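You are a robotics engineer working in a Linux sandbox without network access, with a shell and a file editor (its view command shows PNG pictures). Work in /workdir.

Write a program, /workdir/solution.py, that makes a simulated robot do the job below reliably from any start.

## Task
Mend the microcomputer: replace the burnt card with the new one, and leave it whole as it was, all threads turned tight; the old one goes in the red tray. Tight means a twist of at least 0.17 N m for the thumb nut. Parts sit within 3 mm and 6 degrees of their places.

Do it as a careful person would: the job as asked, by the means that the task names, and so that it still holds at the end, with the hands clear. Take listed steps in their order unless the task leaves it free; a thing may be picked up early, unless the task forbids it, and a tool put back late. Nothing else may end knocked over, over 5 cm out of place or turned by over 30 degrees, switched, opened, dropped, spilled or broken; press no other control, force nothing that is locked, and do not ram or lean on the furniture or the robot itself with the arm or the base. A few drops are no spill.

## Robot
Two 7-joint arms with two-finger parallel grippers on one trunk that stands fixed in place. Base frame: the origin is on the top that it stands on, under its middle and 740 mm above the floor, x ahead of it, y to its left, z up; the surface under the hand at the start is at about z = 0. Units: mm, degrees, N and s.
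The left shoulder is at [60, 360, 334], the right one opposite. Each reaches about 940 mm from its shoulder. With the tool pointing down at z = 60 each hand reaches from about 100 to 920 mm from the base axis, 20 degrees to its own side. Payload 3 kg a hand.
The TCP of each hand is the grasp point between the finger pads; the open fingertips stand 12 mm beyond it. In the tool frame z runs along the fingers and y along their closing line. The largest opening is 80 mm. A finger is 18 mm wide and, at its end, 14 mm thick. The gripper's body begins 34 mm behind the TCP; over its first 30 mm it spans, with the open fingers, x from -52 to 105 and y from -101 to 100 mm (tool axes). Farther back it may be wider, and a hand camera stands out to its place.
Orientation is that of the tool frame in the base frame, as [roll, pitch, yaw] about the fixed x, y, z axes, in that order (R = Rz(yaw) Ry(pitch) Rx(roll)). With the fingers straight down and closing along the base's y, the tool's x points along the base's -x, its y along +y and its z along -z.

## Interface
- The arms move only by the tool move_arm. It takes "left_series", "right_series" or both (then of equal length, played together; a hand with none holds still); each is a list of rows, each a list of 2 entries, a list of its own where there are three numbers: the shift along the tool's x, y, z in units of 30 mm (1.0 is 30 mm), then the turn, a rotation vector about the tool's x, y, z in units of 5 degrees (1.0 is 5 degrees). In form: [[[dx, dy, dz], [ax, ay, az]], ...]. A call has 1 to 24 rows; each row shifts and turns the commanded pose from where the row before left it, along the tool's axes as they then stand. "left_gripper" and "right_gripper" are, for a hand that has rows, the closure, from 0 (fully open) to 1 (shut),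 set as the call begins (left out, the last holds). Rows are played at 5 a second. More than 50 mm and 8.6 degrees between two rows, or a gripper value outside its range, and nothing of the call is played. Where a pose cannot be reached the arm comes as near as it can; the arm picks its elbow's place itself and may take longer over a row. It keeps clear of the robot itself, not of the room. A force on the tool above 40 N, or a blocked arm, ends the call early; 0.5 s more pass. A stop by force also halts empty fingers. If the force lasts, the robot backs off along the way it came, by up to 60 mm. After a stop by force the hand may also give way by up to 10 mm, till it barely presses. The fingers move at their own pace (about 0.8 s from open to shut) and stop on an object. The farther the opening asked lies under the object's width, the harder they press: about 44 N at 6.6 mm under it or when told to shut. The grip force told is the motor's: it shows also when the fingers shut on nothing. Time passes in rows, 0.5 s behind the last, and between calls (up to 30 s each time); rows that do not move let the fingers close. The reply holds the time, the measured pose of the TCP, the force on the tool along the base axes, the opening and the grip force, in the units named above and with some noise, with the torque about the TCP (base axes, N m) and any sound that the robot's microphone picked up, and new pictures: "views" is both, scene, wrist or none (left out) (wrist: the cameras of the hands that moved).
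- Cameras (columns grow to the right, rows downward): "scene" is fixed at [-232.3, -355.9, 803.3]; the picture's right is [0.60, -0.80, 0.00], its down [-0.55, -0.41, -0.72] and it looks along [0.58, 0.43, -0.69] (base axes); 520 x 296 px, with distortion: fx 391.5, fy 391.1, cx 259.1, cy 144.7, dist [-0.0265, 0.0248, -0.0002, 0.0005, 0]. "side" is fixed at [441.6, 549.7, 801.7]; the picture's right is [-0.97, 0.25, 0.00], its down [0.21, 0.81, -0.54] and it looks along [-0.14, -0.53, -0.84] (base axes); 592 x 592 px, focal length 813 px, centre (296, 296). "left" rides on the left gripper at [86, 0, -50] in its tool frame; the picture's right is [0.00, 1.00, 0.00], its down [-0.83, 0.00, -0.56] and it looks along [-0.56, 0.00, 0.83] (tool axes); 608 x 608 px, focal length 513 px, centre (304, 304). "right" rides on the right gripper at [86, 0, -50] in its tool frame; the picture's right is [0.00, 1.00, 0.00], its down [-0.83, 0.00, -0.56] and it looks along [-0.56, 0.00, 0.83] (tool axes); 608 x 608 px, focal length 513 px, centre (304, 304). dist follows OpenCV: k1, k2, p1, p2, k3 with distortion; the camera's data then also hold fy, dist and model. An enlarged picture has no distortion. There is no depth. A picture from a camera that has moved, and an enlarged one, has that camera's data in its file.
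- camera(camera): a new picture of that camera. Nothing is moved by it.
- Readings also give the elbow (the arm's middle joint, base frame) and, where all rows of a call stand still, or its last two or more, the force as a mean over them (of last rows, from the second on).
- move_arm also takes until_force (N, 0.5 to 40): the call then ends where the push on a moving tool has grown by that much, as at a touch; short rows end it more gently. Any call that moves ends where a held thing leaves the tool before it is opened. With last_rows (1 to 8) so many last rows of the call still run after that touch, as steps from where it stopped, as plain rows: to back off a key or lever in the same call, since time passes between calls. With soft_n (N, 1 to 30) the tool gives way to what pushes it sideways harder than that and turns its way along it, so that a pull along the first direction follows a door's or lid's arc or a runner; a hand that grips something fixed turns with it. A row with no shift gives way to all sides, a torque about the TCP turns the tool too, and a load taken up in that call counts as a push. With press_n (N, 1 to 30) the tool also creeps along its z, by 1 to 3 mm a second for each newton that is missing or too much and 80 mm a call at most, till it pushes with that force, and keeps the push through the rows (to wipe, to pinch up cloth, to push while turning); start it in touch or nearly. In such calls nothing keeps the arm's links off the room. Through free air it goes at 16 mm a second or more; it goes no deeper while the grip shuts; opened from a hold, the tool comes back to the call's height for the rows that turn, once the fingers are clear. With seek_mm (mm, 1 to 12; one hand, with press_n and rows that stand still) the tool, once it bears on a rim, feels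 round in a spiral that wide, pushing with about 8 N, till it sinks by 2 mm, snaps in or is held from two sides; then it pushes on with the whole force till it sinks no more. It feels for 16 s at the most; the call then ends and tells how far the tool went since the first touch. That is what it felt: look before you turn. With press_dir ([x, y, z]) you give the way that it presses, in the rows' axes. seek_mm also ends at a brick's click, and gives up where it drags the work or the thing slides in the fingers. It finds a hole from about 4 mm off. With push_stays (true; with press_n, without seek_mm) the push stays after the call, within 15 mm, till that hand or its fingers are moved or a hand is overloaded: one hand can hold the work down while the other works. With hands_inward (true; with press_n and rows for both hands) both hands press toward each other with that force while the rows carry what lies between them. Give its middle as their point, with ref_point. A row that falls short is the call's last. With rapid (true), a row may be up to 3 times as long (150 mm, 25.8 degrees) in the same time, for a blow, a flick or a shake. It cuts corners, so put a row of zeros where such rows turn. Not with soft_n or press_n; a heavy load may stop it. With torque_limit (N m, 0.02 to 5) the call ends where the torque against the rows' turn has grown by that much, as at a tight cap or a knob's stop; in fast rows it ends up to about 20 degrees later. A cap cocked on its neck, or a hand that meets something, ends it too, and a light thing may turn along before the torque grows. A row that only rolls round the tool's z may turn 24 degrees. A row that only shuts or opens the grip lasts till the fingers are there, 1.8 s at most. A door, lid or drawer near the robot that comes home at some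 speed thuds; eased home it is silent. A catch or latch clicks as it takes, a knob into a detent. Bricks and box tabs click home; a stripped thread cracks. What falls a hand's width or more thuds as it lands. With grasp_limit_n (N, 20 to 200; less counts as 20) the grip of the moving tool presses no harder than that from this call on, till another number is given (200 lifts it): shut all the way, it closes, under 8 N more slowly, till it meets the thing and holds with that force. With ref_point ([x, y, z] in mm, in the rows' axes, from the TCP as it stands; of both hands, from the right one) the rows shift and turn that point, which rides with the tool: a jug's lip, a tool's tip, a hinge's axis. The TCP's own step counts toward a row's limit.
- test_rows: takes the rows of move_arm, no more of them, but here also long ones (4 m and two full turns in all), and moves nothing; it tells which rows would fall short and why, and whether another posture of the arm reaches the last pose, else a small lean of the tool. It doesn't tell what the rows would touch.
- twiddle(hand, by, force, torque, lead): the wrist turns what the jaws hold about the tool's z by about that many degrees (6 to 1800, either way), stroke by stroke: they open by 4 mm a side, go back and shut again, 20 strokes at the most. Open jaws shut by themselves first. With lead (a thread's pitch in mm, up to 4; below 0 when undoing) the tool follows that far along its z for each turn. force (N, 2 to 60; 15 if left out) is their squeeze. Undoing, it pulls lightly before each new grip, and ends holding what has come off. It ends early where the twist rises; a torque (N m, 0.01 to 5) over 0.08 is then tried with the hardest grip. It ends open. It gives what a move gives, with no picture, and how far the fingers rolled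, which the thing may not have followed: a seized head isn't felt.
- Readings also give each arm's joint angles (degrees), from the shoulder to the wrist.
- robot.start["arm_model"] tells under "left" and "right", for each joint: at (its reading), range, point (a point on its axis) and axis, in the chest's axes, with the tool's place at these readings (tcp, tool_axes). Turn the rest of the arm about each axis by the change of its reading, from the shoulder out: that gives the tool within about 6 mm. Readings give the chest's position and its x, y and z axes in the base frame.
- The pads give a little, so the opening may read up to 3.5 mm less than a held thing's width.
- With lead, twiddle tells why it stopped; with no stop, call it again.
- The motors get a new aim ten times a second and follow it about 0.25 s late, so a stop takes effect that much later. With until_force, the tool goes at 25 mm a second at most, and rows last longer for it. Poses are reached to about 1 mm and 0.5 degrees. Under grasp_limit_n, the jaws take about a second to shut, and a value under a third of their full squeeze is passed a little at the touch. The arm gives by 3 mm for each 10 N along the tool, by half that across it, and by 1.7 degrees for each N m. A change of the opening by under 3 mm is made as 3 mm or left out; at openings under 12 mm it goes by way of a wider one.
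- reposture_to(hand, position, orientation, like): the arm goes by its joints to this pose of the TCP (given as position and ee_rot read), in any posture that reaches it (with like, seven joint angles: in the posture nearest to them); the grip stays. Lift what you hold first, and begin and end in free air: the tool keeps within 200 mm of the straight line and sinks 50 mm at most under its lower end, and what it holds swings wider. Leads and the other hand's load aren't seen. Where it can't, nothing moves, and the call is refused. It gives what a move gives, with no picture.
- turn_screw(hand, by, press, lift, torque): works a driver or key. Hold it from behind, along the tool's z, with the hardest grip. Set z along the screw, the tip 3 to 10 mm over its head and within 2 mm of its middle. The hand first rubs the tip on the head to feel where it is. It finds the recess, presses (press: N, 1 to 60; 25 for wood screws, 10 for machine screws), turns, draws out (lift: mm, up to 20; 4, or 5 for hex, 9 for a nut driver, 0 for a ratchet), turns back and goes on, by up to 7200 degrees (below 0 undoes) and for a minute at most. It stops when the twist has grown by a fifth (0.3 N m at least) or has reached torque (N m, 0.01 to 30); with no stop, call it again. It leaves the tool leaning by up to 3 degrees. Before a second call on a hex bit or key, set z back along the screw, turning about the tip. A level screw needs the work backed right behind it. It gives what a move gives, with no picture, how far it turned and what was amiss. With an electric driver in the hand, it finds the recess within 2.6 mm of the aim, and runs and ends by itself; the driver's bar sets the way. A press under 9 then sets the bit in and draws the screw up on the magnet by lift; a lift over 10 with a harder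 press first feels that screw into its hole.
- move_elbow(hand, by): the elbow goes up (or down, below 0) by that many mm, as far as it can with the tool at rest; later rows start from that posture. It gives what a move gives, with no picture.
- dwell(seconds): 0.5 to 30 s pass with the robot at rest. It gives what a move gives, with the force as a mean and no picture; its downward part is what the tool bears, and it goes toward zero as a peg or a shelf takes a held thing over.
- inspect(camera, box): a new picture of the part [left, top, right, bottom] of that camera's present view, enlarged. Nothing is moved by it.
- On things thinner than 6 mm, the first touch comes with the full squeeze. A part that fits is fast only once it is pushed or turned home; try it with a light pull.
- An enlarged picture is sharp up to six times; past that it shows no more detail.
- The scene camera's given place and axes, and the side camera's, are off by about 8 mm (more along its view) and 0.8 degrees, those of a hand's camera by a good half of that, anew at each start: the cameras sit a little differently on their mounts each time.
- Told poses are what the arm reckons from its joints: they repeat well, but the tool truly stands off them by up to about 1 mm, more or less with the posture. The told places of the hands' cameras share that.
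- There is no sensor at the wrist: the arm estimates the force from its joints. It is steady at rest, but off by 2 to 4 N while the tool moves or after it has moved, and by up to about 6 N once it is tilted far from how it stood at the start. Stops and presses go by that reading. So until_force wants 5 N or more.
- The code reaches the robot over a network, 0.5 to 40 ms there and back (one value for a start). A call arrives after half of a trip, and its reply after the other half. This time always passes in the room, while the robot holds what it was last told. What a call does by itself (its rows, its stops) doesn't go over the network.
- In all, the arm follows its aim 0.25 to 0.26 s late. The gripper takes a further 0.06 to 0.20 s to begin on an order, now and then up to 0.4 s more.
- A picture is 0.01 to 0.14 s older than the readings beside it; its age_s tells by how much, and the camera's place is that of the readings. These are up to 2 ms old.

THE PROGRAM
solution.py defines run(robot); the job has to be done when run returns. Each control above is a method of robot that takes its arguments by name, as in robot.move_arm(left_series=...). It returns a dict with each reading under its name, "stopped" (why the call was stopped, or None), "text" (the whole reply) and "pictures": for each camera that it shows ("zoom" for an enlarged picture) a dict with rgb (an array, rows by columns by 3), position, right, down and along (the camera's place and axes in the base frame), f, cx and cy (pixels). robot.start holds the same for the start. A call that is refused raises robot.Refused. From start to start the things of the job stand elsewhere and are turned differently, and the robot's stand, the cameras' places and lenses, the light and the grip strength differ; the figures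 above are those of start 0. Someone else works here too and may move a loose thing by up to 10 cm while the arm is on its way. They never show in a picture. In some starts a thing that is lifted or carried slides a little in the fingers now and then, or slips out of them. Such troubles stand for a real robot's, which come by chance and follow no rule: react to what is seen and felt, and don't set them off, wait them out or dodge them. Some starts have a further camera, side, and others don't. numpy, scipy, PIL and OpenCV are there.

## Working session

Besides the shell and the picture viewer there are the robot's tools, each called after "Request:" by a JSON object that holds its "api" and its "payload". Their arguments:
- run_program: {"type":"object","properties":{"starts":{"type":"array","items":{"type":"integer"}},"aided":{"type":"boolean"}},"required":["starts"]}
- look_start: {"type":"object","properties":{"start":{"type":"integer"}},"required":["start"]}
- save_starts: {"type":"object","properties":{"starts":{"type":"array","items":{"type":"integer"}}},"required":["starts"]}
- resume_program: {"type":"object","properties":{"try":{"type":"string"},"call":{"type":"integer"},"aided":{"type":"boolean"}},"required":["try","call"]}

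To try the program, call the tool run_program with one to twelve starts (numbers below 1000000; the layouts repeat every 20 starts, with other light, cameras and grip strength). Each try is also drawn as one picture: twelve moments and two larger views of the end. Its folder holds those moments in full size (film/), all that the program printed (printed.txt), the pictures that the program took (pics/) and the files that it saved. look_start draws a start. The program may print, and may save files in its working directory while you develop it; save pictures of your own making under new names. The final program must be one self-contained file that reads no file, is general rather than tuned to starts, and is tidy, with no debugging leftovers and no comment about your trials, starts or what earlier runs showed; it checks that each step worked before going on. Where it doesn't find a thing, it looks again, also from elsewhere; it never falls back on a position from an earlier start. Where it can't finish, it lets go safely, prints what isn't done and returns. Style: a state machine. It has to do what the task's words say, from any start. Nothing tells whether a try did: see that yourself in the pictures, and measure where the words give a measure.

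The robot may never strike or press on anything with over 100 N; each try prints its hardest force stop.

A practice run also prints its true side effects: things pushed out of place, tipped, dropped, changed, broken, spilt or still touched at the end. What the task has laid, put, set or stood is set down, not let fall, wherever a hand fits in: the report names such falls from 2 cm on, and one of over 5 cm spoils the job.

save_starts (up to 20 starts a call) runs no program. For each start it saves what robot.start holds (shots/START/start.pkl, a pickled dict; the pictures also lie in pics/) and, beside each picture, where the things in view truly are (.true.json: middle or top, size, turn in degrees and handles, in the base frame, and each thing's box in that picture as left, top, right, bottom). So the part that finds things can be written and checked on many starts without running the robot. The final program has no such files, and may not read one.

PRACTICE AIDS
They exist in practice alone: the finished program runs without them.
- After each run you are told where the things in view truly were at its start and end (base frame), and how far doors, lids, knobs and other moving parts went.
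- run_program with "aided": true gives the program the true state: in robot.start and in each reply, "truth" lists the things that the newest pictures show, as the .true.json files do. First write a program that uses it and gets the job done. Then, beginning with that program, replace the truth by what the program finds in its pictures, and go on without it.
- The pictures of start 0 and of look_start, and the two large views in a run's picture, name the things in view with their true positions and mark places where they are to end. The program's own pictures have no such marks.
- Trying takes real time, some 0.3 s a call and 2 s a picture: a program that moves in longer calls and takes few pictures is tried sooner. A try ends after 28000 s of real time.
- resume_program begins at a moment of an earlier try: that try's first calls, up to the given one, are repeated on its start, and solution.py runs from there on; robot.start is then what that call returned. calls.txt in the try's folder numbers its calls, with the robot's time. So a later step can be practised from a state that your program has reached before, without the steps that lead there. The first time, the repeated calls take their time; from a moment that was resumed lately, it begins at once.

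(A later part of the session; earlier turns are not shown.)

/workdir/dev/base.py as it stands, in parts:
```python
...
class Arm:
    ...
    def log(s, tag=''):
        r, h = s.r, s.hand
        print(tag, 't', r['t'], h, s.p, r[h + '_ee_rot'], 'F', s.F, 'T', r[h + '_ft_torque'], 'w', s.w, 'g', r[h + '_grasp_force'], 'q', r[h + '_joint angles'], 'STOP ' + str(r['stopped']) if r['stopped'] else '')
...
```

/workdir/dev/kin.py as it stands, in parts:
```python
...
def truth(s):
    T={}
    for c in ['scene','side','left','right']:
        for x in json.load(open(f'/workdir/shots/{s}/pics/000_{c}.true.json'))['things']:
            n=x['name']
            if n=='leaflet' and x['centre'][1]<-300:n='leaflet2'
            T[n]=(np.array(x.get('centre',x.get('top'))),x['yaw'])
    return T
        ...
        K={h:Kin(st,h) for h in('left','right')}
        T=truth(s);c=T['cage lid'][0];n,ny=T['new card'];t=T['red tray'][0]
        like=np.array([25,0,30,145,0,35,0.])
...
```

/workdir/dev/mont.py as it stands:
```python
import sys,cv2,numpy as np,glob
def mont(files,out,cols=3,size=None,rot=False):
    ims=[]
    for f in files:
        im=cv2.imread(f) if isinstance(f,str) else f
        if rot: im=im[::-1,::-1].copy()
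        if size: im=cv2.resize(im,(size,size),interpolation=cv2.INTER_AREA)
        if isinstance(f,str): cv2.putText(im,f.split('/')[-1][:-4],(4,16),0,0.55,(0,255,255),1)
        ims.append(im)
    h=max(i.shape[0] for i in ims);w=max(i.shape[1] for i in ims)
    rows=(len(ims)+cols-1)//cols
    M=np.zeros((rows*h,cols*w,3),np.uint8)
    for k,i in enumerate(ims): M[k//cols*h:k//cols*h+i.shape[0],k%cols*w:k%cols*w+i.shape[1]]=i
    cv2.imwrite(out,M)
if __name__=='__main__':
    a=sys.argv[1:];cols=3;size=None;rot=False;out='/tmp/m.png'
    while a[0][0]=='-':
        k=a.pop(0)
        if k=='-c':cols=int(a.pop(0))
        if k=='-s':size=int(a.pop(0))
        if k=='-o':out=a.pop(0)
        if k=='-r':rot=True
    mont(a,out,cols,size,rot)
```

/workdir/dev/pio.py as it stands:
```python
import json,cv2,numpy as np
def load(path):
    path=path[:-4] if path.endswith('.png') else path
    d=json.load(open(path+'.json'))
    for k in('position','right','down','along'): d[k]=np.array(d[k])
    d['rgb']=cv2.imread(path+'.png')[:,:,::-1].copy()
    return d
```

```bash
cd /workdir/dev; cat > vis.py <<'E'
import numpy as np
import cv2
from scipy.optimize import least_squares
from scipy.spatial.transform import Rotation as Rot

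UP = np.array([0.0, 0.0, 1.0])


def pose(p=(0, 0, 0), R=None):
    T = np.eye(4)
    T[:3, 3] = p
    if R is not None:
        T[:3, :3] = R
    return T


def turn(axis, degrees):
    return Rot.from_euler(axis, degrees, degrees=True).as_matrix()


def upright(x, y, z, yaw=0.0):
    return pose((x, y, z), turn('z', yaw))


def nudge(v):
    """Pose from three shifts (mm) and a rotation vector (degrees)."""
    return pose(v[:3], Rot.from_rotvec(np.radians(v[3:])).as_matrix())


def inv(T):
    return pose(-T[:3, :3].T @ T[:3, 3], T[:3, :3].T)


def carry(T, points):
    return np.asarray(points, float) @ T[:3, :3].T + T[:3, 3]


def yaw_of(T):
    return np.degrees(np.arctan2(T[1, 0], T[0, 0]))


def tilt_of(T):
    return np.degrees(np.arccos(np.clip(T[2, 2], -1, 1)))


def wrap(angle, period=360.0):
    return (angle + period / 2) % period - period / 2


class View:
    """A picture with its camera; `mount` corrects the camera's told pose."""

    def __init__(self, picture, mount=None):
        self.rgb = np.asarray(picture['rgb'], np.float32)
        self.f = picture['f']
        self.centre = np.array([picture['cx'], picture['cy']]) - 0.5
        axes = np.column_stack([picture['right'], picture['down'], picture['along']])
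        self.told = pose(picture['position'], Rot.from_matrix(axes).as_matrix())
        self.T = self.told if mount is None else self.told @ mount
        self.tone = np.log(cv2.GaussianBlur(self.rgb, (0, 0), 0.7) + 20)

    @property
    def eye(self):
        return self.T[:3, 3]

    def pixels(self, local):
        return self.f * local[..., :2] / np.maximum(local[..., 2:], 1e-3) + self.centre

    def project(self, points):
        return self.pixels(carry(inv(self.T), points))

    def shows(self, uv, margin=0):
        h, w = self.rgb.shape[:2]
        return np.all((uv >= margin) & (uv <= np.array([w, h]) - 1 - margin), axis=-1)

    def on_plane(self, uv, z):
        uv = np.asarray(uv, float)
        rays = np.concatenate([(uv - self.centre) / self.f, np.ones(uv.shape[:-1] + (1,))], -1)
        rays = rays @ self.T[:3, :3].T
        return self.eye + rays * ((z - self.eye[2]) / rays[..., 2:])

    def sample(self, image, uv):
        uv = uv.astype(np.float32)
        return cv2.remap(image, uv[..., 0], uv[..., 1], cv2.INTER_LINEAR, borderMode=cv2.BORDER_REPLICATE)

    def plan(self, image, middle, z, half, cell):
        """The image laid on the level plane z (rows along x, columns along y)."""
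        steps = np.arange(-half, half + cell / 2, cell)
        x, y = np.meshgrid(middle[0] + steps, middle[1] + steps, indexing='ij')
        points = np.stack([x, y, np.full_like(x, z)], -1)
        uv = self.project(points)
        return self.sample(image, uv), self.shows(uv), points


class Edges:
    """Points on a thing's edges, with their directions.

    `side` points across each edge, out of the face that it bounds; `sign` is +1 where
    that face is brighter than what lies beyond, -1 where darker and 0 where unknown.
    """

    def __init__(self, points, side, along, sign=0):
        self.points = np.asarray(points, float).reshape(-1, 3)
        self.side = np.broadcast_to(np.asarray(side, float), self.points.shape)
        self.along = np.broadcast_to(np.asarray(along, float), self.points.shape)
        self.sign = np.broadcast_to(sign, len(self.points))

    def __add__(self, other):
        return Edges(*(np.concatenate([getattr(self, k), getattr(other, k)])
                       for k in ('points', 'side', 'along', 'sign')))

    def where(self, keep):
        return Edges(self.points[keep], self.side[keep], self.along[keep], self.sign[keep])

    def facing_away(self, eye):
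        """Keeps the edges whose side wall is hidden from the eye."""
        return self.where(np.sum((eye - self.points) * self.side, 1) < 0)


def line(a, b, side, sign=0, step=2.0):
    a, b = np.array(a, float), np.array(b, float)
    length = np.linalg.norm(b - a)
    count = max(1, round(length / step))
    return Edges(a + np.outer((np.arange(count) + 0.5) / count, b - a), side, (b - a) / length, sign)


def arc(centre, radius, start=0, end=360, count=36, sign=0, hole=False):
    a = np.radians(start + (end - start) * (np.arange(count) + 0.5) / count)
    out = np.column_stack([np.cos(a), np.sin(a), 0 * a])
    return Edges(np.asarray(centre) + radius * out, -out if hole else out, np.cross(UP, out), sign)


def joined(parts):
    parts = list(parts)
    return sum(parts[1:], parts[0])


def behind_box(points, eye, low, high):
    """True where the box hides a point from the eye."""
    ray = eye - points
    ray = np.where(np.abs(ray) < 1e-9, 1e-9, ray)
    a, b = (np.asarray(low) - points) / ray, (np.asarray(high) - points) / ray
    near, far = np.minimum(a, b).max(1), np.maximum(a, b).min(1)
    return (near < far) & (far > 0) & (near < 1)


def match_edges(view, edges, T, reach):
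    """Seeks each edge point across its line, up to `reach` pixels from where T puts it."""
    to_camera = inv(view.T) @ T
    uv = view.pixels(carry(to_camera, edges.points))
    along = view.pixels(carry(to_camera, edges.points + 0.1 * edges.along)) - uv
    along /= np.linalg.norm(along, axis=1, keepdims=True) + 1e-12
    normal = along[:, ::-1] * [1, -1]
    outward = view.pixels(carry(to_camera, edges.points + 0.1 * edges.side)) - uv
    normal *= np.where(np.sum(outward * normal, 1) < 0, -1, 1)[:, None]
    offsets = np.arange(-reach - 1.5, reach + 1.6, 0.5)
    across = uv[:, None] + offsets[None, :, None] * normal[:, None]
    profile = np.mean([view.sample(view.tone, across + k * along[:, None]) for k in (-1.5, 0, 1.5)], 0)
    fall = profile[:, :-4] - profile[:, 4:]
    offsets = offsets[2:-2]
    strength = np.where(edges.sign[:, None] == 0, np.sqrt(np.mean(fall ** 2, 2)),
                        edges.sign[:, None] * fall.mean(2))
    inner = strength[:, 1:-1]
    peak = (inner >= strength[:, :-2]) & (inner > strength[:, 2:]) & (inner > 0.035)
    merit = np.where(peak, np.sqrt(np.abs(inner)) * np.exp(-0.7 * (offsets[1:-1] / reach) ** 2), 0)
    rows, best = np.arange(len(uv)), merit.argmax(1) + 1
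    a, b, c = (strength[rows, best + k] for k in (-1, 0, 1))
    shift = offsets[best] + 0.25 * (a - c) / np.minimum(a - 2 * b + c, -1e-6)
    shown = view.shows(uv, 4)
    found = shown & (merit.max(1) > 0)
    return edges.points[found], (uv + shift[:, None] * normal)[found], normal[found], shown.sum()


def misfit(view, match, to_camera):
    points, uv, normal, _ = match
    return np.sum((view.pixels(carry(to_camera, points)) - uv) * normal, 1)


def fit(views, model, T, slack, reaches=(8, 5, 3, 2)):
    """Moves the pose T till model(eye) lies on the pictures' edges.

    `slack` holds the expected errors of T along and about its own axes (0: fixed).
    Returns the pose and the share of edge points that agree with it.
    """
    slack = np.array(slack, float)
    free = slack > 0

    def posed(x):
        v = np.zeros(6)
        v[free] = x * slack[free]
        return T @ nudge(v)

    x, share = np.zeros(free.sum()), 0.0
    for reach in reaches:
        now = posed(x)
        matches = [match_edges(v, model(carry(inv(now), v.eye)), now, reach) for v in views]
        if sum(len(m[0]) for m in matches) < 12:
            return T, 0.0

        def errors(x):
            return np.concatenate([misfit(v, m, inv(v.T) @ posed(x)) for v, m in zip(views, matches)])

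        scale = max(0.4, reach / 4)
        x = least_squares(lambda x: np.r_[softened(errors(x), scale), x], x, max_nfev=15).x
        share = np.sum(np.abs(errors(x)) < 1.0) / sum(m[3] for m in matches)
    return posed(x), share


def softened(errors, scale):
    """Residuals whose squares grow only logarithmically, so that stray edges count little."""
    return np.sign(errors) * np.sqrt(np.log1p((errors / scale) ** 2))


LID_TOP = 105.0
STUD_Y = 72.0
SLOTS = [(side * 27.0, 9.0 * k) for side in (-1, 1) for k in range(-6, 7)]
LID_EDGES = joined(
    [line((x - 9, y + s * 2, 0), (x + 9, y + s * 2, 0), (0, -s, 0), 1, 4.5) for x, y in SLOTS for s in (-1, 1)]
    + [arc((x + s * 9, y, 0), 2, 45 - 90 * s, 135 - 90 * s, 2, 1, True) for x, y in SLOTS for s in (-1, 1)]
    + [line((s * 45, -76, 0), (s * 45, 76, 0), (s, 0, 0), 0, 3) for s in (-1, 1)]
    + [line((-39, s * 82, 0), (39, s * 82, 0), (0, s, 0), 0, 2) for s in (-1, 1)])


def lid_model(eye):
    """The lid's edges; its frame lies in the middle of its top face, y through the holes."""
    edges = LID_EDGES.facing_away(eye)
    hidden = behind_box(edges.points, eye, (-8, -21, 0), (8, 21, 24))
    for y in (-STUD_Y, STUD_Y):
        hidden |= behind_box(edges.points, eye, (-13, y - 13, 0), (13, y + 13, 18))
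    return edges.where(~hidden)


def slot_stencil(yaw, cell):
    steps = np.arange(-76, 76 + cell / 2, cell)
    grid = np.stack(np.meshgrid(steps, steps, indexing='ij'), -1) @ turn('z', yaw)[:2, :2]
    x, y = np.abs(grid[..., 0]), grid[..., 1]
    off = np.hypot(np.maximum(np.abs(x - 27) - 9, 0), y - 9 * np.clip(np.round(y / 9), -6, 6))
    inside = (x > 11) & (x < 43) & (np.abs(y) < 64)
    stencil = np.clip(off - 2, -0.7, 0.7)
    return ((stencil - stencil[inside].mean()) * inside).astype(np.float32), inside.astype(np.float32)


def spot_lid(view, middle, half, heights, yaws):
    """Finds the lid's vent slots by correlation. Returns a score and a rough pose."""
    cell, best = 1.0, (0.0, None)
    grey = view.tone.mean(2)
    stencils = [(yaw, *slot_stencil(yaw, cell)) for yaw in yaws]
    for z in heights:
        flat, shown, points = view.plan(grey, middle, z, half + 76, cell)
        flat = np.clip(flat - cv2.dilate(flat, np.ones((7, 7))), -0.6, 0)
        flat = (flat - cv2.blur(flat, (31, 31))) * shown
        for yaw, stencil, inside in stencils:
            energy = cv2.matchTemplate(flat * flat, inside, cv2.TM_CCORR) + 0.002 * inside.sum()
            score = cv2.matchTemplate(flat, stencil, cv2.TM_CCORR) / np.sqrt(energy) / np.linalg.norm(stencil)
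            i, j = np.unravel_index(score.argmax(), score.shape)
            if score[i, j] > best[0]:
                best = (float(score[i, j]), pose(points[i + 76, j + 76], turn('z', yaw)))
    return best


def calibrate(views, lid):
    """Finds a hand camera's true mount from views of the closed lid, and the lid's pose."""
    matches, seen = [], []
    for view in views:
        score, rough = spot_lid(view, lid[:2, 3], 28, LID_TOP + np.arange(-16, 17, 4.0),
                                yaw_of(lid) + np.arange(-3, 4, 1.5))
        if score < 0.35:
            return None
        T, share = fit([view], lid_model, rough, (3, 3, 3, 1, 1, 1), (6, 4, 3, 2, 2))
        if share < 0.5:
            return None
        matches.append(match_edges(view, lid_model(carry(inv(T), view.eye)), T, 2))
        seen.append(inv(view.T) @ T)
        print(round(score, 2), round(share, 2), np.round(T[:3, 3], 1), round(tilt_of(T), 2))

    def errors(x):
        mount, T = nudge(x[:6]), upright(x[6], x[7], LID_TOP, x[8])
        return np.concatenate([misfit(v, m, inv(v.told @ mount) @ T) for v, m in zip(views, matches)])

    x = np.r_[np.zeros(6), lid[:2, 3], yaw_of(lid)]
    prior = np.array([5, 5, 8, 0.5, 0.5, 0.5])
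    x = least_squares(lambda x: np.r_[errors(x) / 2, x[:6] / prior], x).x
    print(np.round(x, 2), np.round(np.median(np.abs(errors(x))), 2))
    for v, s in zip(views, seen):
        T = v.told @ nudge(x[:6]) @ s
        print('     ', np.round(T[:3, 3], 2), np.round(Rot.from_matrix(T[:3, :3]).as_rotvec(degrees=True), 2))
    return nudge(x[:6]), upright(x[6], x[7], LID_TOP, x[8])
E
cat > t2.py <<'E'
from vis import *
from pio import load
import glob,time
for d in sorted(glob.glob('../runs/005_*')):
    print(d)
    for h in('left','right'):
        fs=[f for f in sorted(glob.glob(f'{d}/pics/*_{h}.png')) if '000_' not in f]
        if h=='left':
            t=time.time();sc,lid=spot_lid(View(load(fs[0])),(230,15),150,[105],np.arange(-90,90,3.));print('survey',sc,lid[:3,3],yaw_of(lid),time.time()-t);fs=fs[1:]
        if len(fs)<3: continue
        t=time.time();r=calibrate([View(load(f)) for f in fs[:3]],lid);print(time.time()-t)
E
python3 t2.py
```

```text
../runs/005_start1
survey 0.7777622938156128 [182.  40. 105.] 0.0 0.2824368476867676
0.76 1.0 [176.8  40.9 112.8] 0.39
0.89 0.97 [180.8  43.6 112.8] 0.59
0.59 0.88 [182.7  39.1 112.6] 0.37
[-1.8400e+00 -1.1300e+00  8.3400e+00  1.8000e-01  2.9000e-01  1.7000e-01
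  1.7985e+02  4.0150e+01  6.5000e-01] 0.31
      [180.04  40.07 104.99] [-0.06  0.16  0.61]
      [179.89  40.41 105.02] [-0.18  0.13  0.66]
      [179.49  40.05 104.79] [-0.02 -0.36  0.67]
0.7077205181121826
0.72 1.0 [185.4  44.3 101.7] 0.55
0.86 0.98 [176.9  44.8 101.7] 0.46
0.81 0.99 [175.6  36.8 101.5] 0.49
[-2.2500e+00 -1.7800e+00 -5.3700e+00  5.0000e-02 -4.1000e-01 -2.6000e-01
  1.8062e+02  4.0480e+01 -1.3000e-01] 0.35
      [180.78  40.57 105.07] [ 0.05  0.21 -0.11]
      [180.64  40.18 105.05] [ 0.07 -0.04 -0.15]
      [180.24  40.54 104.79] [ 0.01 -0.14 -0.09]
0.6561822891235352
../runs/005_start11
survey 0.916146993637085 [279. -16. 105.] 0.0 0.2257242202758789
0.77 1.0 [281.9 -13.1 103.7] 1.02
0.87 0.89 [277.6 -11.1 103.8] 0.45
0.53 0.85 [279.2  -7.  103.6] 1.28
[ 1.7600e+00 -2.0000e+00 -1.9500e+00 -5.3000e-01  3.8000e-01  1.7000e-01
  2.8059e+02 -1.0010e+01 -4.3000e-01] 0.41
      [280.7   -9.99 104.95] [-0.1   0.36 -0.49]
      [280.63  -9.92 105.  ] [-0.43  0.03 -0.36]
      [280.44 -10.   104.93] [ 0.06 -0.66 -0.51]
0.6614823341369629
0.72 1.0 [280.1  -8.8 107. ] 0.87
0.85 0.96 [280.5 -11.  106.8] 0.3
0.72 0.96 [282.2  -9.9 106.7] 0.78
[ 4.0000e-01 -1.2700e+00  2.1100e+00 -4.1000e-01 -2.7000e-01 -3.1000e-01
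  2.8115e+02 -9.4300e+00 -1.1000e-01] 0.39
      [281.39  -9.42 105.1 ] [ 0.22  0.21 -0.05]
      [281.05  -9.69 104.98] [ 0.14 -0.27 -0.2 ]
      [280.88  -9.34 104.85] [ 0.05 -0.28 -0.05]
0.6698541641235352
../runs/005_start15
survey 0.8774267435073853 [184. -10. 105.] 0.0 0.23380351066589355
0.77 1.0 [184.3  -9.1 104.3] 0.19
0.87 0.96 [181.  -13.  104.3] 0.54
0.57 0.86 [176.7  -9.9 104.4] 0.37
[-1.3300e+00 -2.4900e+00 -2.5600e+00  6.0000e-02  2.6000e-01  1.2000e-01
  1.8052e+02 -9.4200e+00 -7.0000e-02] 0.24
      [180.62  -9.49 104.97] [ 0.09  0.08 -0.12]
      [180.57  -9.34 104.89] [-0.16  0.21 -0.06]
      [180.4   -9.47 105.03] [ 0.03 -0.27 -0.02]
0.6167922019958496
../runs/005_start17
survey 0.8681341409683228 [231.  38. 105.] 0.0 0.21759343147277832
0.74 0.99 [236.1  37.6  99.6] 0.52
0.86 0.97 [228.6  34.7  99.9] 0.51
0.52 0.83 [225.4  41.5  99.4] 0.93
[ 2.9700e+00 -2.4700e+00 -7.4300e+00 -3.7000e-01 -2.6000e-01 -1.9000e-01
  2.3071e+02  3.9590e+01  4.0000e-02] 0.35
      [230.95  39.61 104.94] [-0.1   0.11 -0.04]
      [230.62  39.83 105.23] [-0.12 -0.13  0.08]
      [230.5   39.46 104.73] [ 0.07 -0.52  0.07]
0.6195697784423828
0.75 0.99 [228.3  43.3  98.6] 0.29
0.83 0.96 [226.3  38.8  99.1] 0.5
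0.73 1.0 [230.5  37.4  98.7] 0.47
[-3.7800e+00  4.6700e+00 -4.3500e+00  5.0000e-02  2.1000e-01  1.8000e-01
  2.2937e+02  4.0280e+01  1.7000e-01] 0.31
      [229.61  40.27 104.79] [0.1  0.27 0.21]
      [229.3   40.05 105.23] [ 0.21 -0.15  0.16]
      [229.24  40.3  104.89] [ 0.11 -0.32  0.12]
0.6102757453918457
../runs/005_start18
survey 0.911338746547699 [233.  91. 105.] 0.0 0.2405102252960205
0.77 1.0 [232.7  92.8 104.7] 0.22
0.92 0.93 [232.9  88.1 105.1] 0.38
0.71 0.87 [228.5  87.3 104.4] 0.2
[-2.6600e+00 -9.3000e-01 -1.3300e+00  1.8000e-01  2.0000e-02 -8.0000e-02
  2.3046e+02  8.9980e+01  4.0000e-02] 0.43
      [230.64  90.15 104.99] [-0.24  0.24 -0.1 ]
      [230.27  90.11 105.37] [-0.2   0.1   0.09]
      [230.53  89.92 104.67] [-0.05 -0.36  0.03]
0.6381523609161377
0.74 0.99 [231.5  92.1 103.9] 0.79
0.83 0.97 [229.4  91.6 103.9] 0.64
0.78 0.98 [229.6  90.1 103.9] 0.79
[-2.3000e+00 -1.4300e+00 -1.4600e+00 -4.4000e-01  3.6000e-01  2.0000e-01
  2.3052e+02  9.1070e+01  2.4000e-01] 0.3
      [230.77  91.12 104.99] [0.02 0.25 0.21]
      [230.46  90.84 104.96] [ 0.1  -0.13  0.26]
      [230.32  91.14 104.98] [ 0.05 -0.2   0.22]
0.6318662166595459
../runs/005_start8
survey 0.9255943894386292 [230. -60. 105.] 0.0 0.2463686466217041
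0.78 1.0 [228.5 -58.8 108.3] 0.38
0.92 0.9 [231.7 -58.  109. ] 0.08
0.54 0.84 [231.8 -62.1 108.3] 0.74
[-1.4000e+00 -8.0000e-01  3.9900e+00 -1.4000e-01 -7.0000e-02 -9.0000e-02
  2.3005e+02 -6.0390e+01 -5.0000e-02] 0.43
      [230.41 -60.38 104.71] [-0.13  0.24 -0.05]
      [230.05 -59.99 105.46] [-0.18  0.18 -0.07]
      [229.78 -60.44 104.79] [-0.15 -0.56 -0.02]
0.6512987613677979
```

```bash
cd /workdir/dev; python3 - <<'E'
s=open('vis.py').read()
s=s.replace("self.tone = np.log(cv2.GaussianBlur(self.rgb, (0, 0), 0.7) + 20)","self.smooth = cv2.GaussianBlur(self.rgb, (0, 0), 0.6)")
s=s.replace("view.sample(view.tone, across","view.sample(view.smooth, across")
s=s.replace("    fall = profile[:, :-4] - profile[:, 4:]\n","    fall = (profile[:, :-4] - profile[:, 4:]) / (profile.mean(1, keepdims=True) + 20)\n")
s=s.replace("grey = view.tone.mean(2)","grey = np.log(view.smooth.mean(2) + 20)")
open('vis.py','w').write(s)
E
cat > t3.py <<'E'
from vis import *
from pio import load
import glob,time
np.set_printoptions(precision=2,suppress=True,linewidth=200)
acc={}
for d in sorted(glob.glob('../runs/005_*')):
    fs=[f for f in sorted(glob.glob(f'{d}/pics/*_left.png')) if '000_' not in f]
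    sc,lid=spot_lid(View(load(fs[0])),(230,15),150,[105],np.arange(-90,90,3.))
    for k,f in enumerate(fs[1:4]):
        v=View(load(f))
        score, rough = spot_lid(v, lid[:2, 3], 28, LID_TOP + np.arange(-16, 17, 4.0), [0])
        T, share = fit([v], lid_model, rough, (3, 3, 3, 1, 1, 1), (6, 4, 3, 2, 2))
        m=match_edges(v,lid_model(carry(inv(T),v.eye)),T,2)
        e=-misfit(v,m,inv(v.T)@T);P=m[0]
        depth=carry(inv(v.T)@T,P)[:,2];e=e*depth/v.f
        ax,ay=np.abs(P[:,0]),np.abs(P[:,1])
        cls=np.where(ax>44.9,'xout',np.where(ay>81.9,'yout',np.where(ax>36.5,'capout',np.where(ax<17.5,'capin','side'))))
        for c in set(cls): acc.setdefault((k,c),[]).append(np.median(e[cls==c]))
for k in sorted(acc): print(k,np.array(acc[k]))
E
python3 t3.py; python3 t2.py | grep -A4 '^\[' | head -24
```

```text
(0, np.str_('capin')) [0.11 0.13 0.1  0.11 0.09 0.1 ]
(0, np.str_('capout')) [-0.01 -0.01 -0.02 -0.01 -0.02 -0.01]
(0, np.str_('side')) [-0.09 -0.08 -0.09 -0.1  -0.1  -0.09]
(0, np.str_('xout')) [-0.02 -0.03 -0.01 -0.02 -0.02 -0.01]
(0, np.str_('yout')) [0.07 0.07 0.07 0.06 0.07 0.07]
(1, np.str_('capin')) [0.21 0.28 0.24 0.25 0.25 0.24]
(1, np.str_('capout')) [0.24 0.36 0.27 0.27 0.3  0.3 ]
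(1, np.str_('side')) [-0.02  0.   -0.03 -0.02 -0.02 -0.02]
(1, np.str_('xout')) [-0.   -0.01 -0.    0.    0.   -0.  ]
(1, np.str_('yout')) [ 0.04  0.   -0.02 -0.02  0.01 -0.02]
(2, np.str_('capin')) [0.12 0.16 0.14 0.1  0.11 0.15]
(2, np.str_('capout')) [-0.01  0.   -0.01 -0.   -0.01 -0.  ]
(2, np.str_('side')) [-0.08 -0.08 -0.08 -0.06 -0.07 -0.07]
(2, np.str_('xout')) [-0.03 -0.02 -0.05 -0.02 -0.03 -0.03]
(2, np.str_('yout')) [0.05 0.04 0.05 0.04 0.05 0.05]
[-1.8300e+00 -7.4000e-01  8.3200e+00  2.8000e-01  2.9000e-01  1.7000e-01
  1.7984e+02  4.0140e+01  6.6000e-01] 0.29
      [180.    40.05 105.03] [-0.04  0.09  0.64]
      [179.88  40.4  105.01] [-0.11  0.06  0.67]
      [179.5   40.05 104.86] [-0.   -0.28  0.66]
--
[-2.2800e+00 -1.4100e+00 -5.4200e+00  1.3000e-01 -4.0000e-01 -2.5000e-01
  1.8062e+02  4.0470e+01 -1.4000e-01] 0.36
      [180.77  40.57 105.11] [ 0.06  0.12 -0.1 ]
      [180.64  40.15 105.08] [ 0.02 -0.08 -0.18]
      [180.23  40.56 104.8 ] [-0.03 -0.12 -0.08]
--
[ 1.7800e+00 -1.0400e+00 -2.0300e+00 -3.0000e-01  3.7000e-01  2.0000e-01
  2.8058e+02 -9.9900e+00 -4.6000e-01] 0.28
      [280.71 -10.01 104.88] [-0.06  0.2  -0.48]
      [280.6   -9.84 105.09] [-0.22 -0.07 -0.4 ]
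      [280.42 -10.   104.99] [ 0.04 -0.46 -0.53]
--
[ 3.9000e-01 -8.9000e-01  2.0500e+00 -3.2000e-01 -2.7000e-01 -3.1000e-01
  2.8114e+02 -9.4300e+00 -1.1000e-01] 0.4
      [281.4   -9.42 105.09] [ 0.23  0.08 -0.03]
      [281.05  -9.73 105.04] [ 0.05 -0.21 -0.17]
      [280.87  -9.34 104.84] [ 0.06 -0.22 -0.05]
--
```

```bash
cd /workdir/dev; cat > t3.py <<'E'
from vis import *
from pio import load
import glob,time
np.set_printoptions(precision=2,suppress=True,linewidth=200)
data=[]
for d in sorted(glob.glob('../runs/005_*'))[:4]:
    fs=[f for f in sorted(glob.glob(f'{d}/pics/*_left.png')) if '000_' not in f]
    sc,lid=spot_lid(View(load(fs[0])),(230,15),150,[105],np.arange(-90,90,3.))
    for k,f in enumerate(fs[1:4]):
        v=View(load(f))
        score, rough = spot_lid(v, lid[:2, 3], 28, LID_TOP + np.arange(-16, 17, 4.0), [0])
        T, share = fit([v], lid_model, rough, (3, 3, 3, 1, 1, 1), (6, 4, 3, 2, 2))
        m=match_edges(v,lid_model(carry(inv(T),v.eye)),T,2)
        data.append((v,m,T))
def res(x):
    out=[]
    for i,(v,m,T) in enumerate(data):
        P=m[0].copy();ax,ay=np.abs(P[:,0]),np.abs(P[:,1]);sx,sy=np.sign(P[:,0]),np.sign(P[:,1])
        xo,yo=ax>44.9,ay>81.9
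        slot=~xo&~yo;co=slot&(ax>36.5);ci=slot&(ax<17.5);sd=slot&~co&~ci
        dy=np.sign(P[:,1]-9*np.round(P[:,1]/9))
        P[:,0]+=sx*(xo*x[0]+co*x[2]+ci*x[3]);P[:,1]+=sy*yo*x[1]+sd*dy*x[4]
        out.append(softened(misfit(v,(P,)+m[1:],inv(v.T)@T@nudge(x[5+6*i:11+6*i])),.4))
    return np.concatenate(out)
r=least_squares(res,np.zeros(5+6*len(data)));print(r.x[:5]);print(r.x[5:].reshape(-1,6)[:6])
E
python3 t3.py
```

```text
[ 0.04  0.05 -0.21  0.28  0.09]
[[-0.21 -0.    0.06  0.01 -0.15  0.  ]
 [-0.01 -0.13 -0.15 -0.02 -0.04  0.01]
 [ 0.21 -0.01  0.06 -0.01  0.15  0.02]
 [-0.21  0.    0.06 -0.   -0.14 -0.01]
 [-0.02 -0.14 -0.14 -0.01 -0.02 -0.  ]
 [ 0.19  0.01  0.03 -0.01  0.14 -0.  ]]
```

```bash
cd /workdir/dev; python3 - <<'E'
s=open('vis.py').read()
s=s.replace("line((x - 9, y + s * 2, 0), (x + 9, y + s * 2, 0)","line((x - 9, y + s * 2.09, 0), (x + 9, y + s * 2.09, 0)")
s=s.replace("arc((x + s * 9, y, 0), 2,","arc((x + s * 8.75, y, 0), 2,")
open('vis.py','w').write(s)
E
cd ../runs/005_start17/pics; ls *right.png *left.png | tr '\n' ' '; R=($(ls *right.png)); L=($(ls *left.png)); python3 /workdir/dev/mont.py -r ${L[1]} ${L[5]} ${R[5]} ${R[6]} ${R[9]} ${R[11]}
```

```text
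000_left.png 000_right.png 006_left.png 008_left.png 011_left.png 013_left.png 016_left.png 024_right.png 026_right.png 028_right.png 032_right.png 034_right.png 036_right.png 040_right.png 043_right.png 045_right.png 049_right.png 052_right.png 056_right.png 
```

View /tmp/m.png

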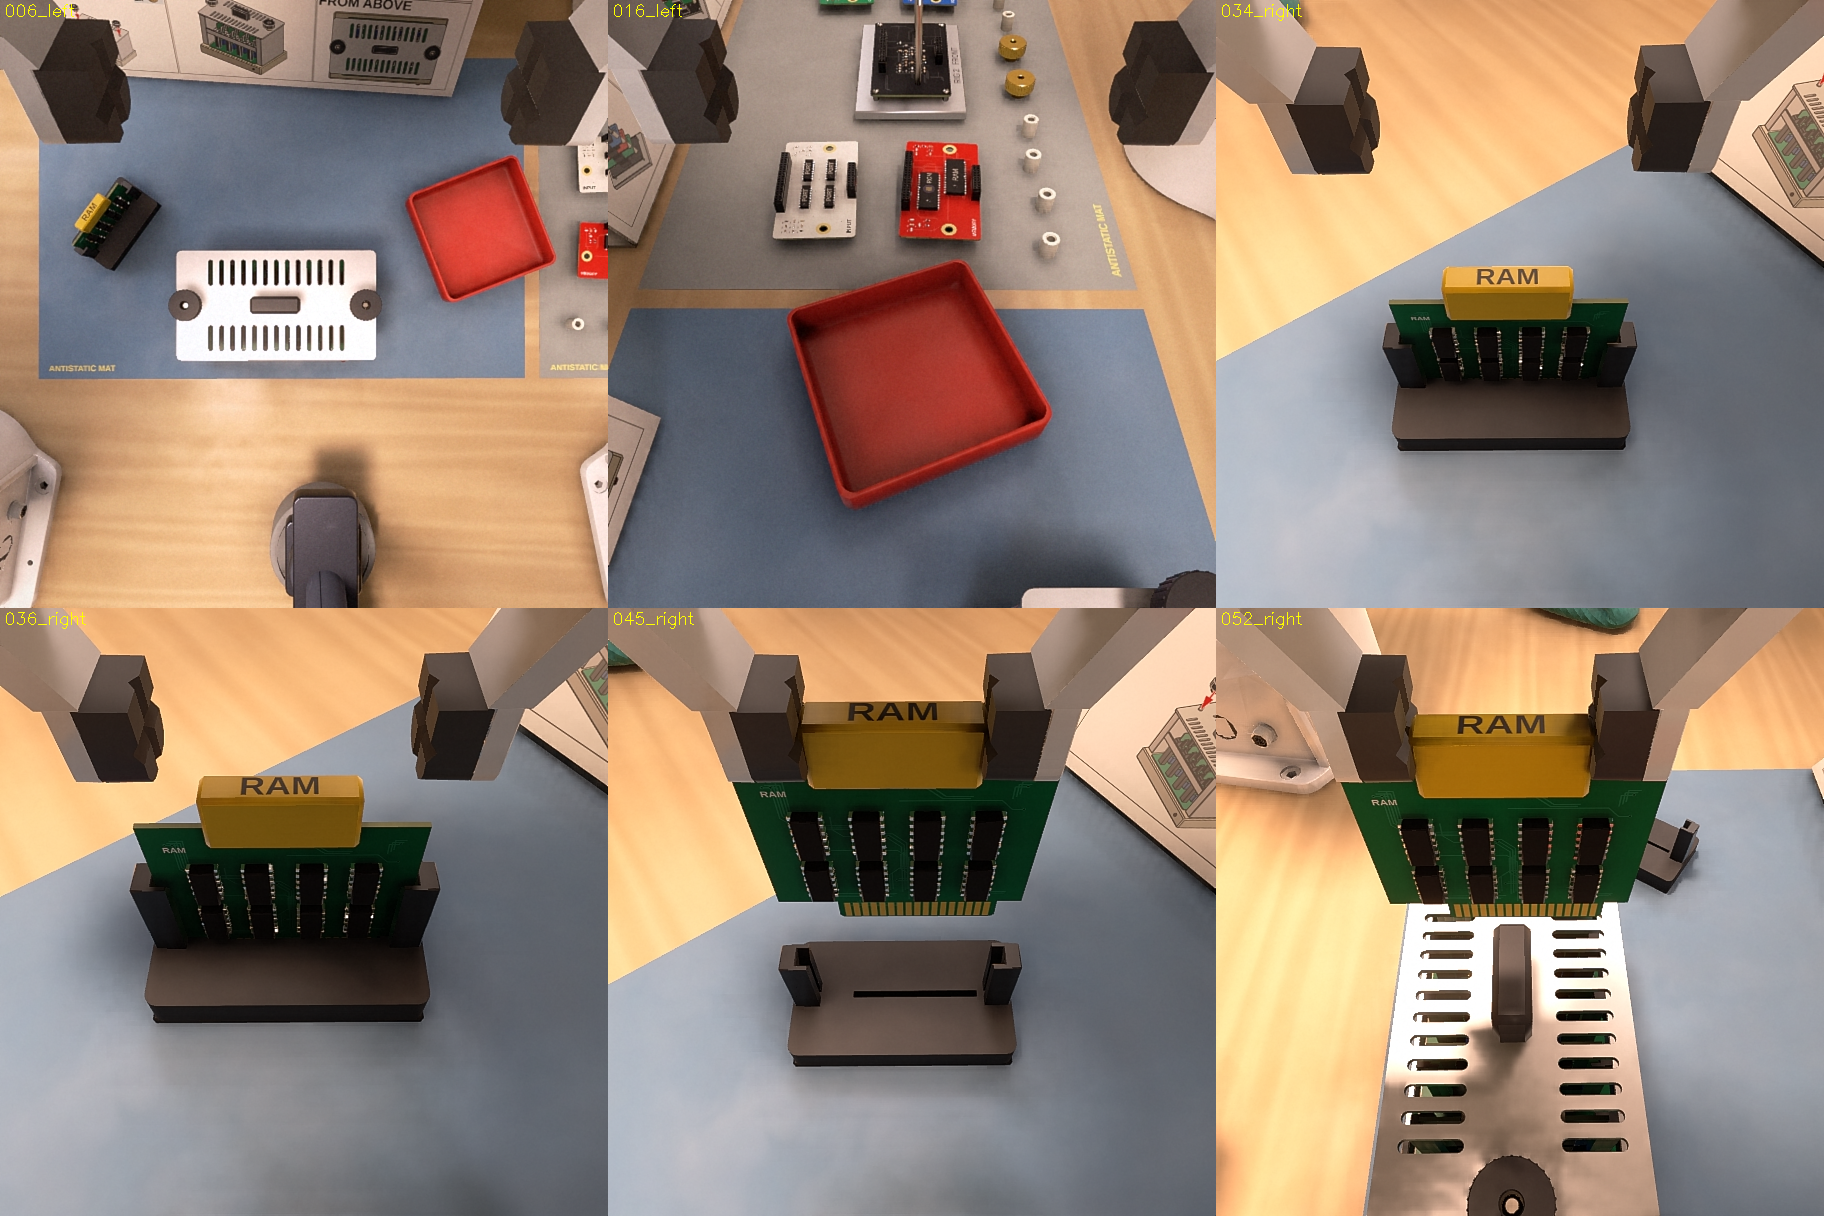

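```bash
cd /workdir/dev; cat > t4.py <<'E'
from kin import *
import cv2
from mont import mont
res=4;X0,X1,Y0,Y1=-60,660,-460,560
def px(p): return np.round(np.stack([(Y1-p[...,1])/res,(X1-p[...,0])/res],-1)).astype(np.int32)
def rect(c,yaw,x0,x1,y0,y1):
    a=np.radians(yaw);R=np.array([[np.cos(a),-np.sin(a)],[np.sin(a),np.cos(a)]])
    return np.array([[x0,y0],[x1,y0],[x1,y1],[x0,y1]])@R.T+np.array(c[:2])
ims=[]
for s in range(20):
    T=truth(s);c=T['cage lid'][0]
    tall=np.zeros(((X1-X0)//res,(Y1-Y0)//res),np.uint8);low=tall.copy()
    cv2.fillPoly(tall,[px(rect(c,0,-54,54,-84,84))],1)
    cv2.fillPoly(tall,[px(rect(T['new card'][0],T['new card'][1],-24,24,-42,42))],1)
    cv2.fillPoly(tall,[px(rect(T['leaflet'][0],T['leaflet'][1],-210,210,-96,96))],1)
    cv2.fillPoly(tall,[px(rect([c[0]+360,c[1]-510],-90,-210,210,-96,96))],1)
    cv2.fillPoly(tall,[px(rect([0,0],0,-60,55,-45,45))],1)
    for y in(360,-360): cv2.fillPoly(tall,[px(rect([60,y],0,-160,75,-95,95))],1)
    low=tall.copy()
    cv2.fillPoly(low,[px(rect(T['red tray'][0],T['red tray'][1],-58,58,-58,58))],1)
    cv2.fillPoly(low,[px(rect(c,0,-80,220,-600,-272))],1)
    dt=cv2.distanceTransform(1-tall,cv2.DIST_L2,5)*res;dl=cv2.distanceTransform(1-low,cv2.DIST_L2,5)*res
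    im=np.dstack([tall*100+low*60]*3).astype(np.uint8)
    gx,gy=np.meshgrid(np.arange(80,560,4.),np.arange(-330,480,4.),indexing='ij');G=np.stack([gx,gy],-1)
    def clear(D,pts,yaw):
        a=np.radians(yaw);R=np.array([[np.cos(a),-np.sin(a)],[np.sin(a),np.cos(a)]])
        m=np.full(gx.shape,999.)
        for p in pts:
            q=px(G+R@np.array(p));m=np.minimum(m,D[np.clip(q[...,1],0,D.shape[0]-1),np.clip(q[...,0],0,D.shape[1]-1)])
        return m
    body=[(x,y) for x in(-45,0,45) for y in np.linspace(-101,101,9)]+[(-x,y) for x in(75,105) for y in(-20,20)]
    lid=[(x,y) for x in np.linspace(-82,82,7) for y in np.linspace(-45,45,4)]
    out=[]
    for h,sy in(('L',360),('R',-360)):
        r=np.hypot(gx-60,gy-sy);ok=(r>320)&(r<780)
        bn=np.full(gx.shape,-1.);bl=bn.copy()
        for yaw in range(0,360,15):
            b=clear(dt,body,yaw)
            bn=np.maximum(bn,np.minimum(b,clear(dl,[(0,0)],0)-35)*ok)
            bl=np.maximum(bl,np.minimum(b,clear(dl,lid,yaw))*ok)
        for name,B,col in(('nut',bn,0),('lid',bl,1)):
            q=px(G[B>15]);
            if name=='nut': im[q[:,1],q[:,0],0 if h=='L' else 2]=160
            elif h=='R': im[q[:,1],q[:,0],1]=200
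            out.append(f'{h}{name} {B.max():.0f}')
    print(s,out);cv2.putText(im,str(s),(3,14),0,.5,(0,255,255));ims.append(cv2.resize(im,None,fx=1.4,fy=1.4))
mont(ims,'/tmp/m.png',5)
E
python3 t4.py >/dev/null
```

```text
(no output)
```

View /tmp/m.png

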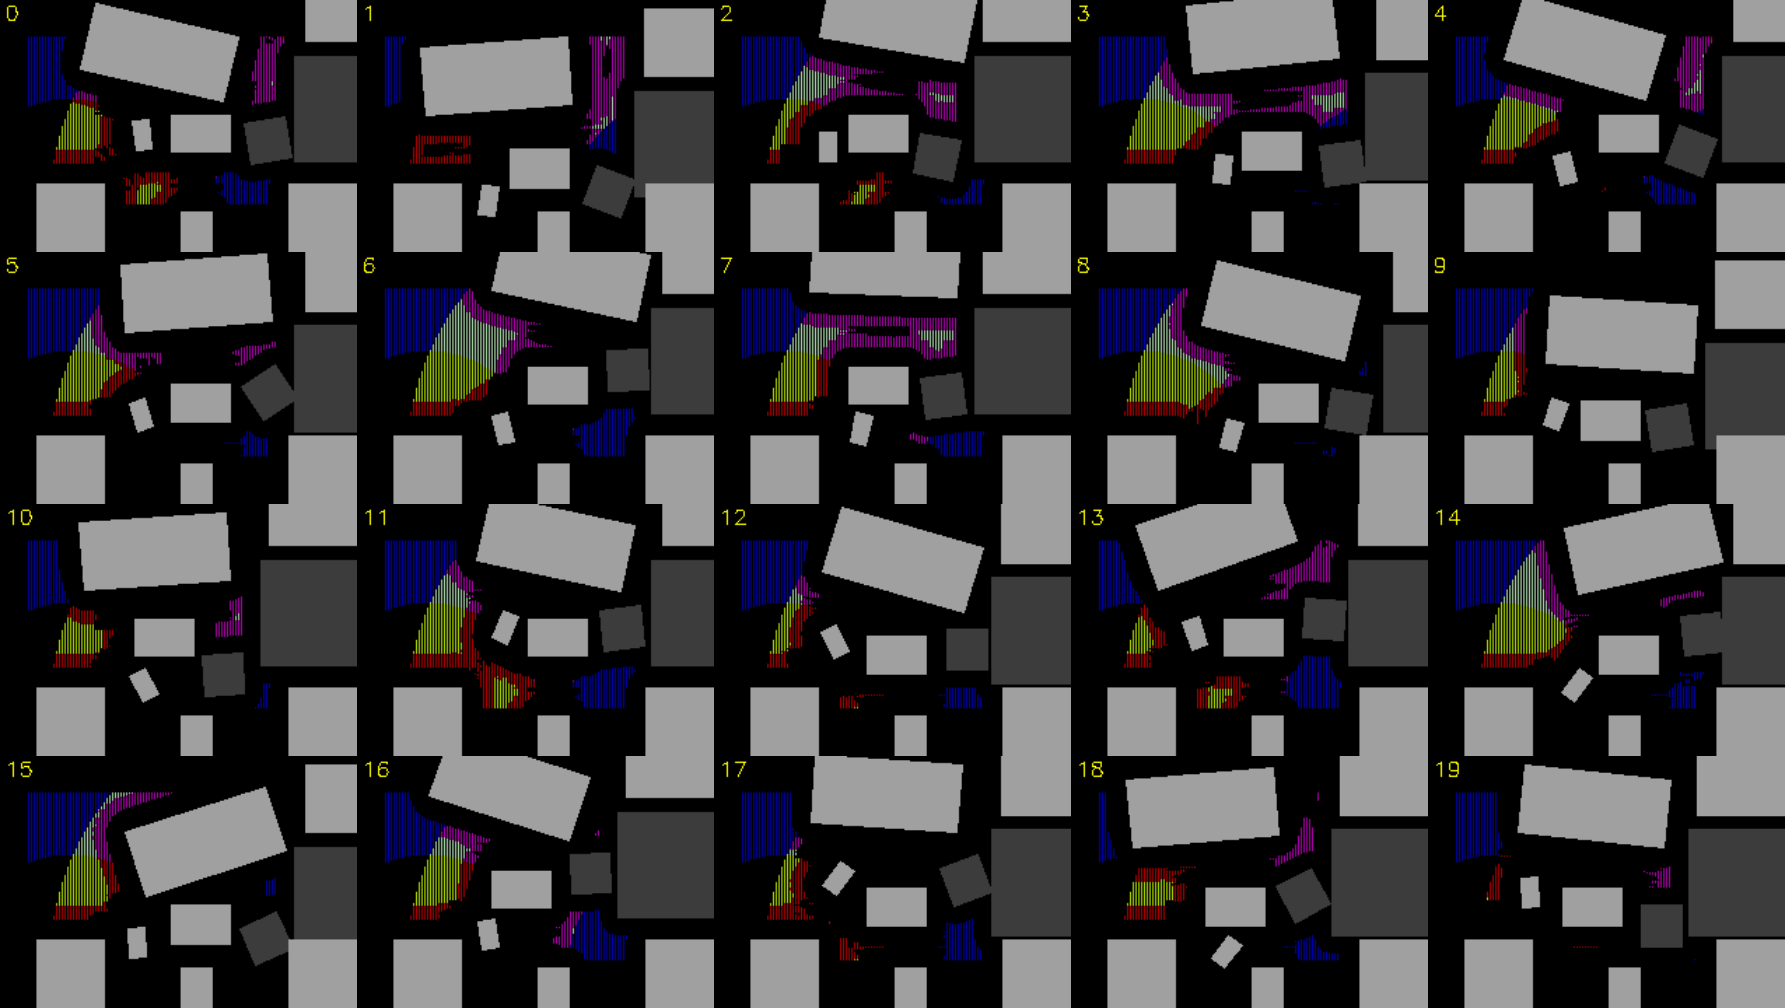

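```bash
cd /workdir/dev; sed -i '/^        print(round(score/d; /^    print(np.round(x, 2)/,/^        print(.     ., np.round(T/d' vis.py; tail -8 vis.py; cat > tools.py <<'E'
from vis import *
from pio import load
from mont import mont
import glob
np.set_printoptions(precision=2,suppress=True,linewidth=200)
def rect(view,T,u0,u1,v0,v1,res=0.1,gain=1.0,grid=5):
    """picture laid on plane z=0 of T; u right, v up"""
    us=np.arange(u0,u1,res)+res/2;vs=np.arange(v1,v0,-res)-res/2
    U,V=np.meshgrid(us,vs);P=carry(T,np.stack([U,V,0*U],-1))
    uv=view.project(P).astype('f4')
    im=cv2.remap(view.rgb,uv[...,0],uv[...,1],cv2.INTER_CUBIC)
    im=np.clip(255*(np.clip(im,0,255)/255)**(1/gain),0,255).astype(np.uint8)[:,:,::-1].copy()
    o=im.copy()
    for u in np.arange(np.ceil(u0/grid)*grid,u1,grid):
        x=int(round((u-u0)/res));cv2.line(o,(x,0),(x,9999),(255,255,0),1);cv2.putText(im,'%g'%u,(x+2,10),0,.35,(255,255,255))
    for v in np.arange(np.ceil(v0/grid)*grid,v1,grid):
        y=int(round((v1-v)/res));cv2.line(o,(0,y),(9999,y),(255,255,0),1);cv2.putText(im,'%g'%v,(1,y-2),0,.35,(255,255,255))
    return cv2.addWeighted(im,.75,o,.25,0)
def overlay(view,model,T,zoom=1,box=None,gain=1.3,matches=True):
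    e=model(carry(inv(T),view.eye))
    uv=view.project(carry(T,e.points))
    if box is None: box=[0,0,view.rgb.shape[1],view.rgb.shape[0]]
    if box=='auto':
        c=(uv.min(0)+uv.max(0))/2;h=min(300,(uv.max(0)-uv.min(0)).max()/2+25);c=np.clip(c,h,608-h);box=np.r_[c-h,c+h].astype(int);zoom=600/(2*h)
    im=view.rgb[box[1]:box[3],box[0]:box[2]]
    im=(255*(im/255)**(1/gain)).astype(np.uint8)[:,:,::-1]
    im=cv2.resize(im,None,fx=zoom,fy=zoom,interpolation=cv2.INTER_CUBIC)
    f=lambda p:tuple(np.round(((p+.5-box[:2])*zoom-.5)*16).astype(int))
    for p in uv:
        if np.abs(p).max()<3000: cv2.circle(im,f(p),14,(255,0,255),-1,cv2.LINE_AA,4)
    if matches:
        for p in match_edges(view,e,T,2)[1]: cv2.circle(im,f(p),11,(0,255,0),-1,cv2.LINE_AA,4)
    return im[::-1,::-1].copy()
def cal005(d,h):
    fl=[f for f in sorted(glob.glob(f'{d}/pics/*_left.png')) if '000_' not in f]
    sc,lid=spot_lid(View(load(fl[0])),(230,15),150,[105],np.arange(-90,90,3.))
    fs=fl[1:] if h=='left' else [f for f in sorted(glob.glob(f'{d}/pics/*_right.png')) if '000_' not in f]
    m,lid=calibrate([View(load(f)) for f in fs[:3]],lid)
    return m,lid,[View(load(f),m) for f in fs]
E
cat > t5.py <<'E'
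from tools import *
m,lid,V=cal005('../runs/005_start17','right')
ims=[]
# card: plane of the pcb front face; u along card, v up
a=np.radians(-126);n=np.array([np.cos(a),np.sin(a),0]);u=np.cross(UP,n)
for v,c,off in((V[5],[313.3,206.3,0],0.8),(V[5],[313.3,206.3,0],4.5),(V[9],[313.7,206.3,62.3],0.8)):
    T=pose(np.array(c)+off*n,np.column_stack([u,UP,n]))
    ims.append(rect(v,T,-40,40,0,80,0.125,1.4))
ims.append(rect(V[1],lid@upright(0,-72,17),-20,20,-20,20,1/16,2))
ims.append(rect(V[0],lid@pose((0,72,0),np.column_stack([[0,-1,0],UP,[-1,0,0]])),-20,20,-10,30,1/16,2))
ims.append(rect(V[0],lid@pose((-7,0,0),np.column_stack([[0,-1,0],UP,[-1,0,0]])),-25,25,-10,40,1/12.8,2))
mont(ims,'/tmp/m.png',3)
E
python3 t5.py
```

```text
    def errors(x):
        mount, T = nudge(x[:6]), upright(x[6], x[7], LID_TOP, x[8])
        return np.concatenate([misfit(v, m, inv(v.told @ mount) @ T) for v, m in zip(views, matches)])

    x = np.r_[np.zeros(6), lid[:2, 3], yaw_of(lid)]
    prior = np.array([5, 5, 8, 0.5, 0.5, 0.5])
    x = least_squares(lambda x: np.r_[errors(x) / 2, x[:6] / prior], x).x
    return nudge(x[:6]), upright(x[6], x[7], LID_TOP, x[8])
```

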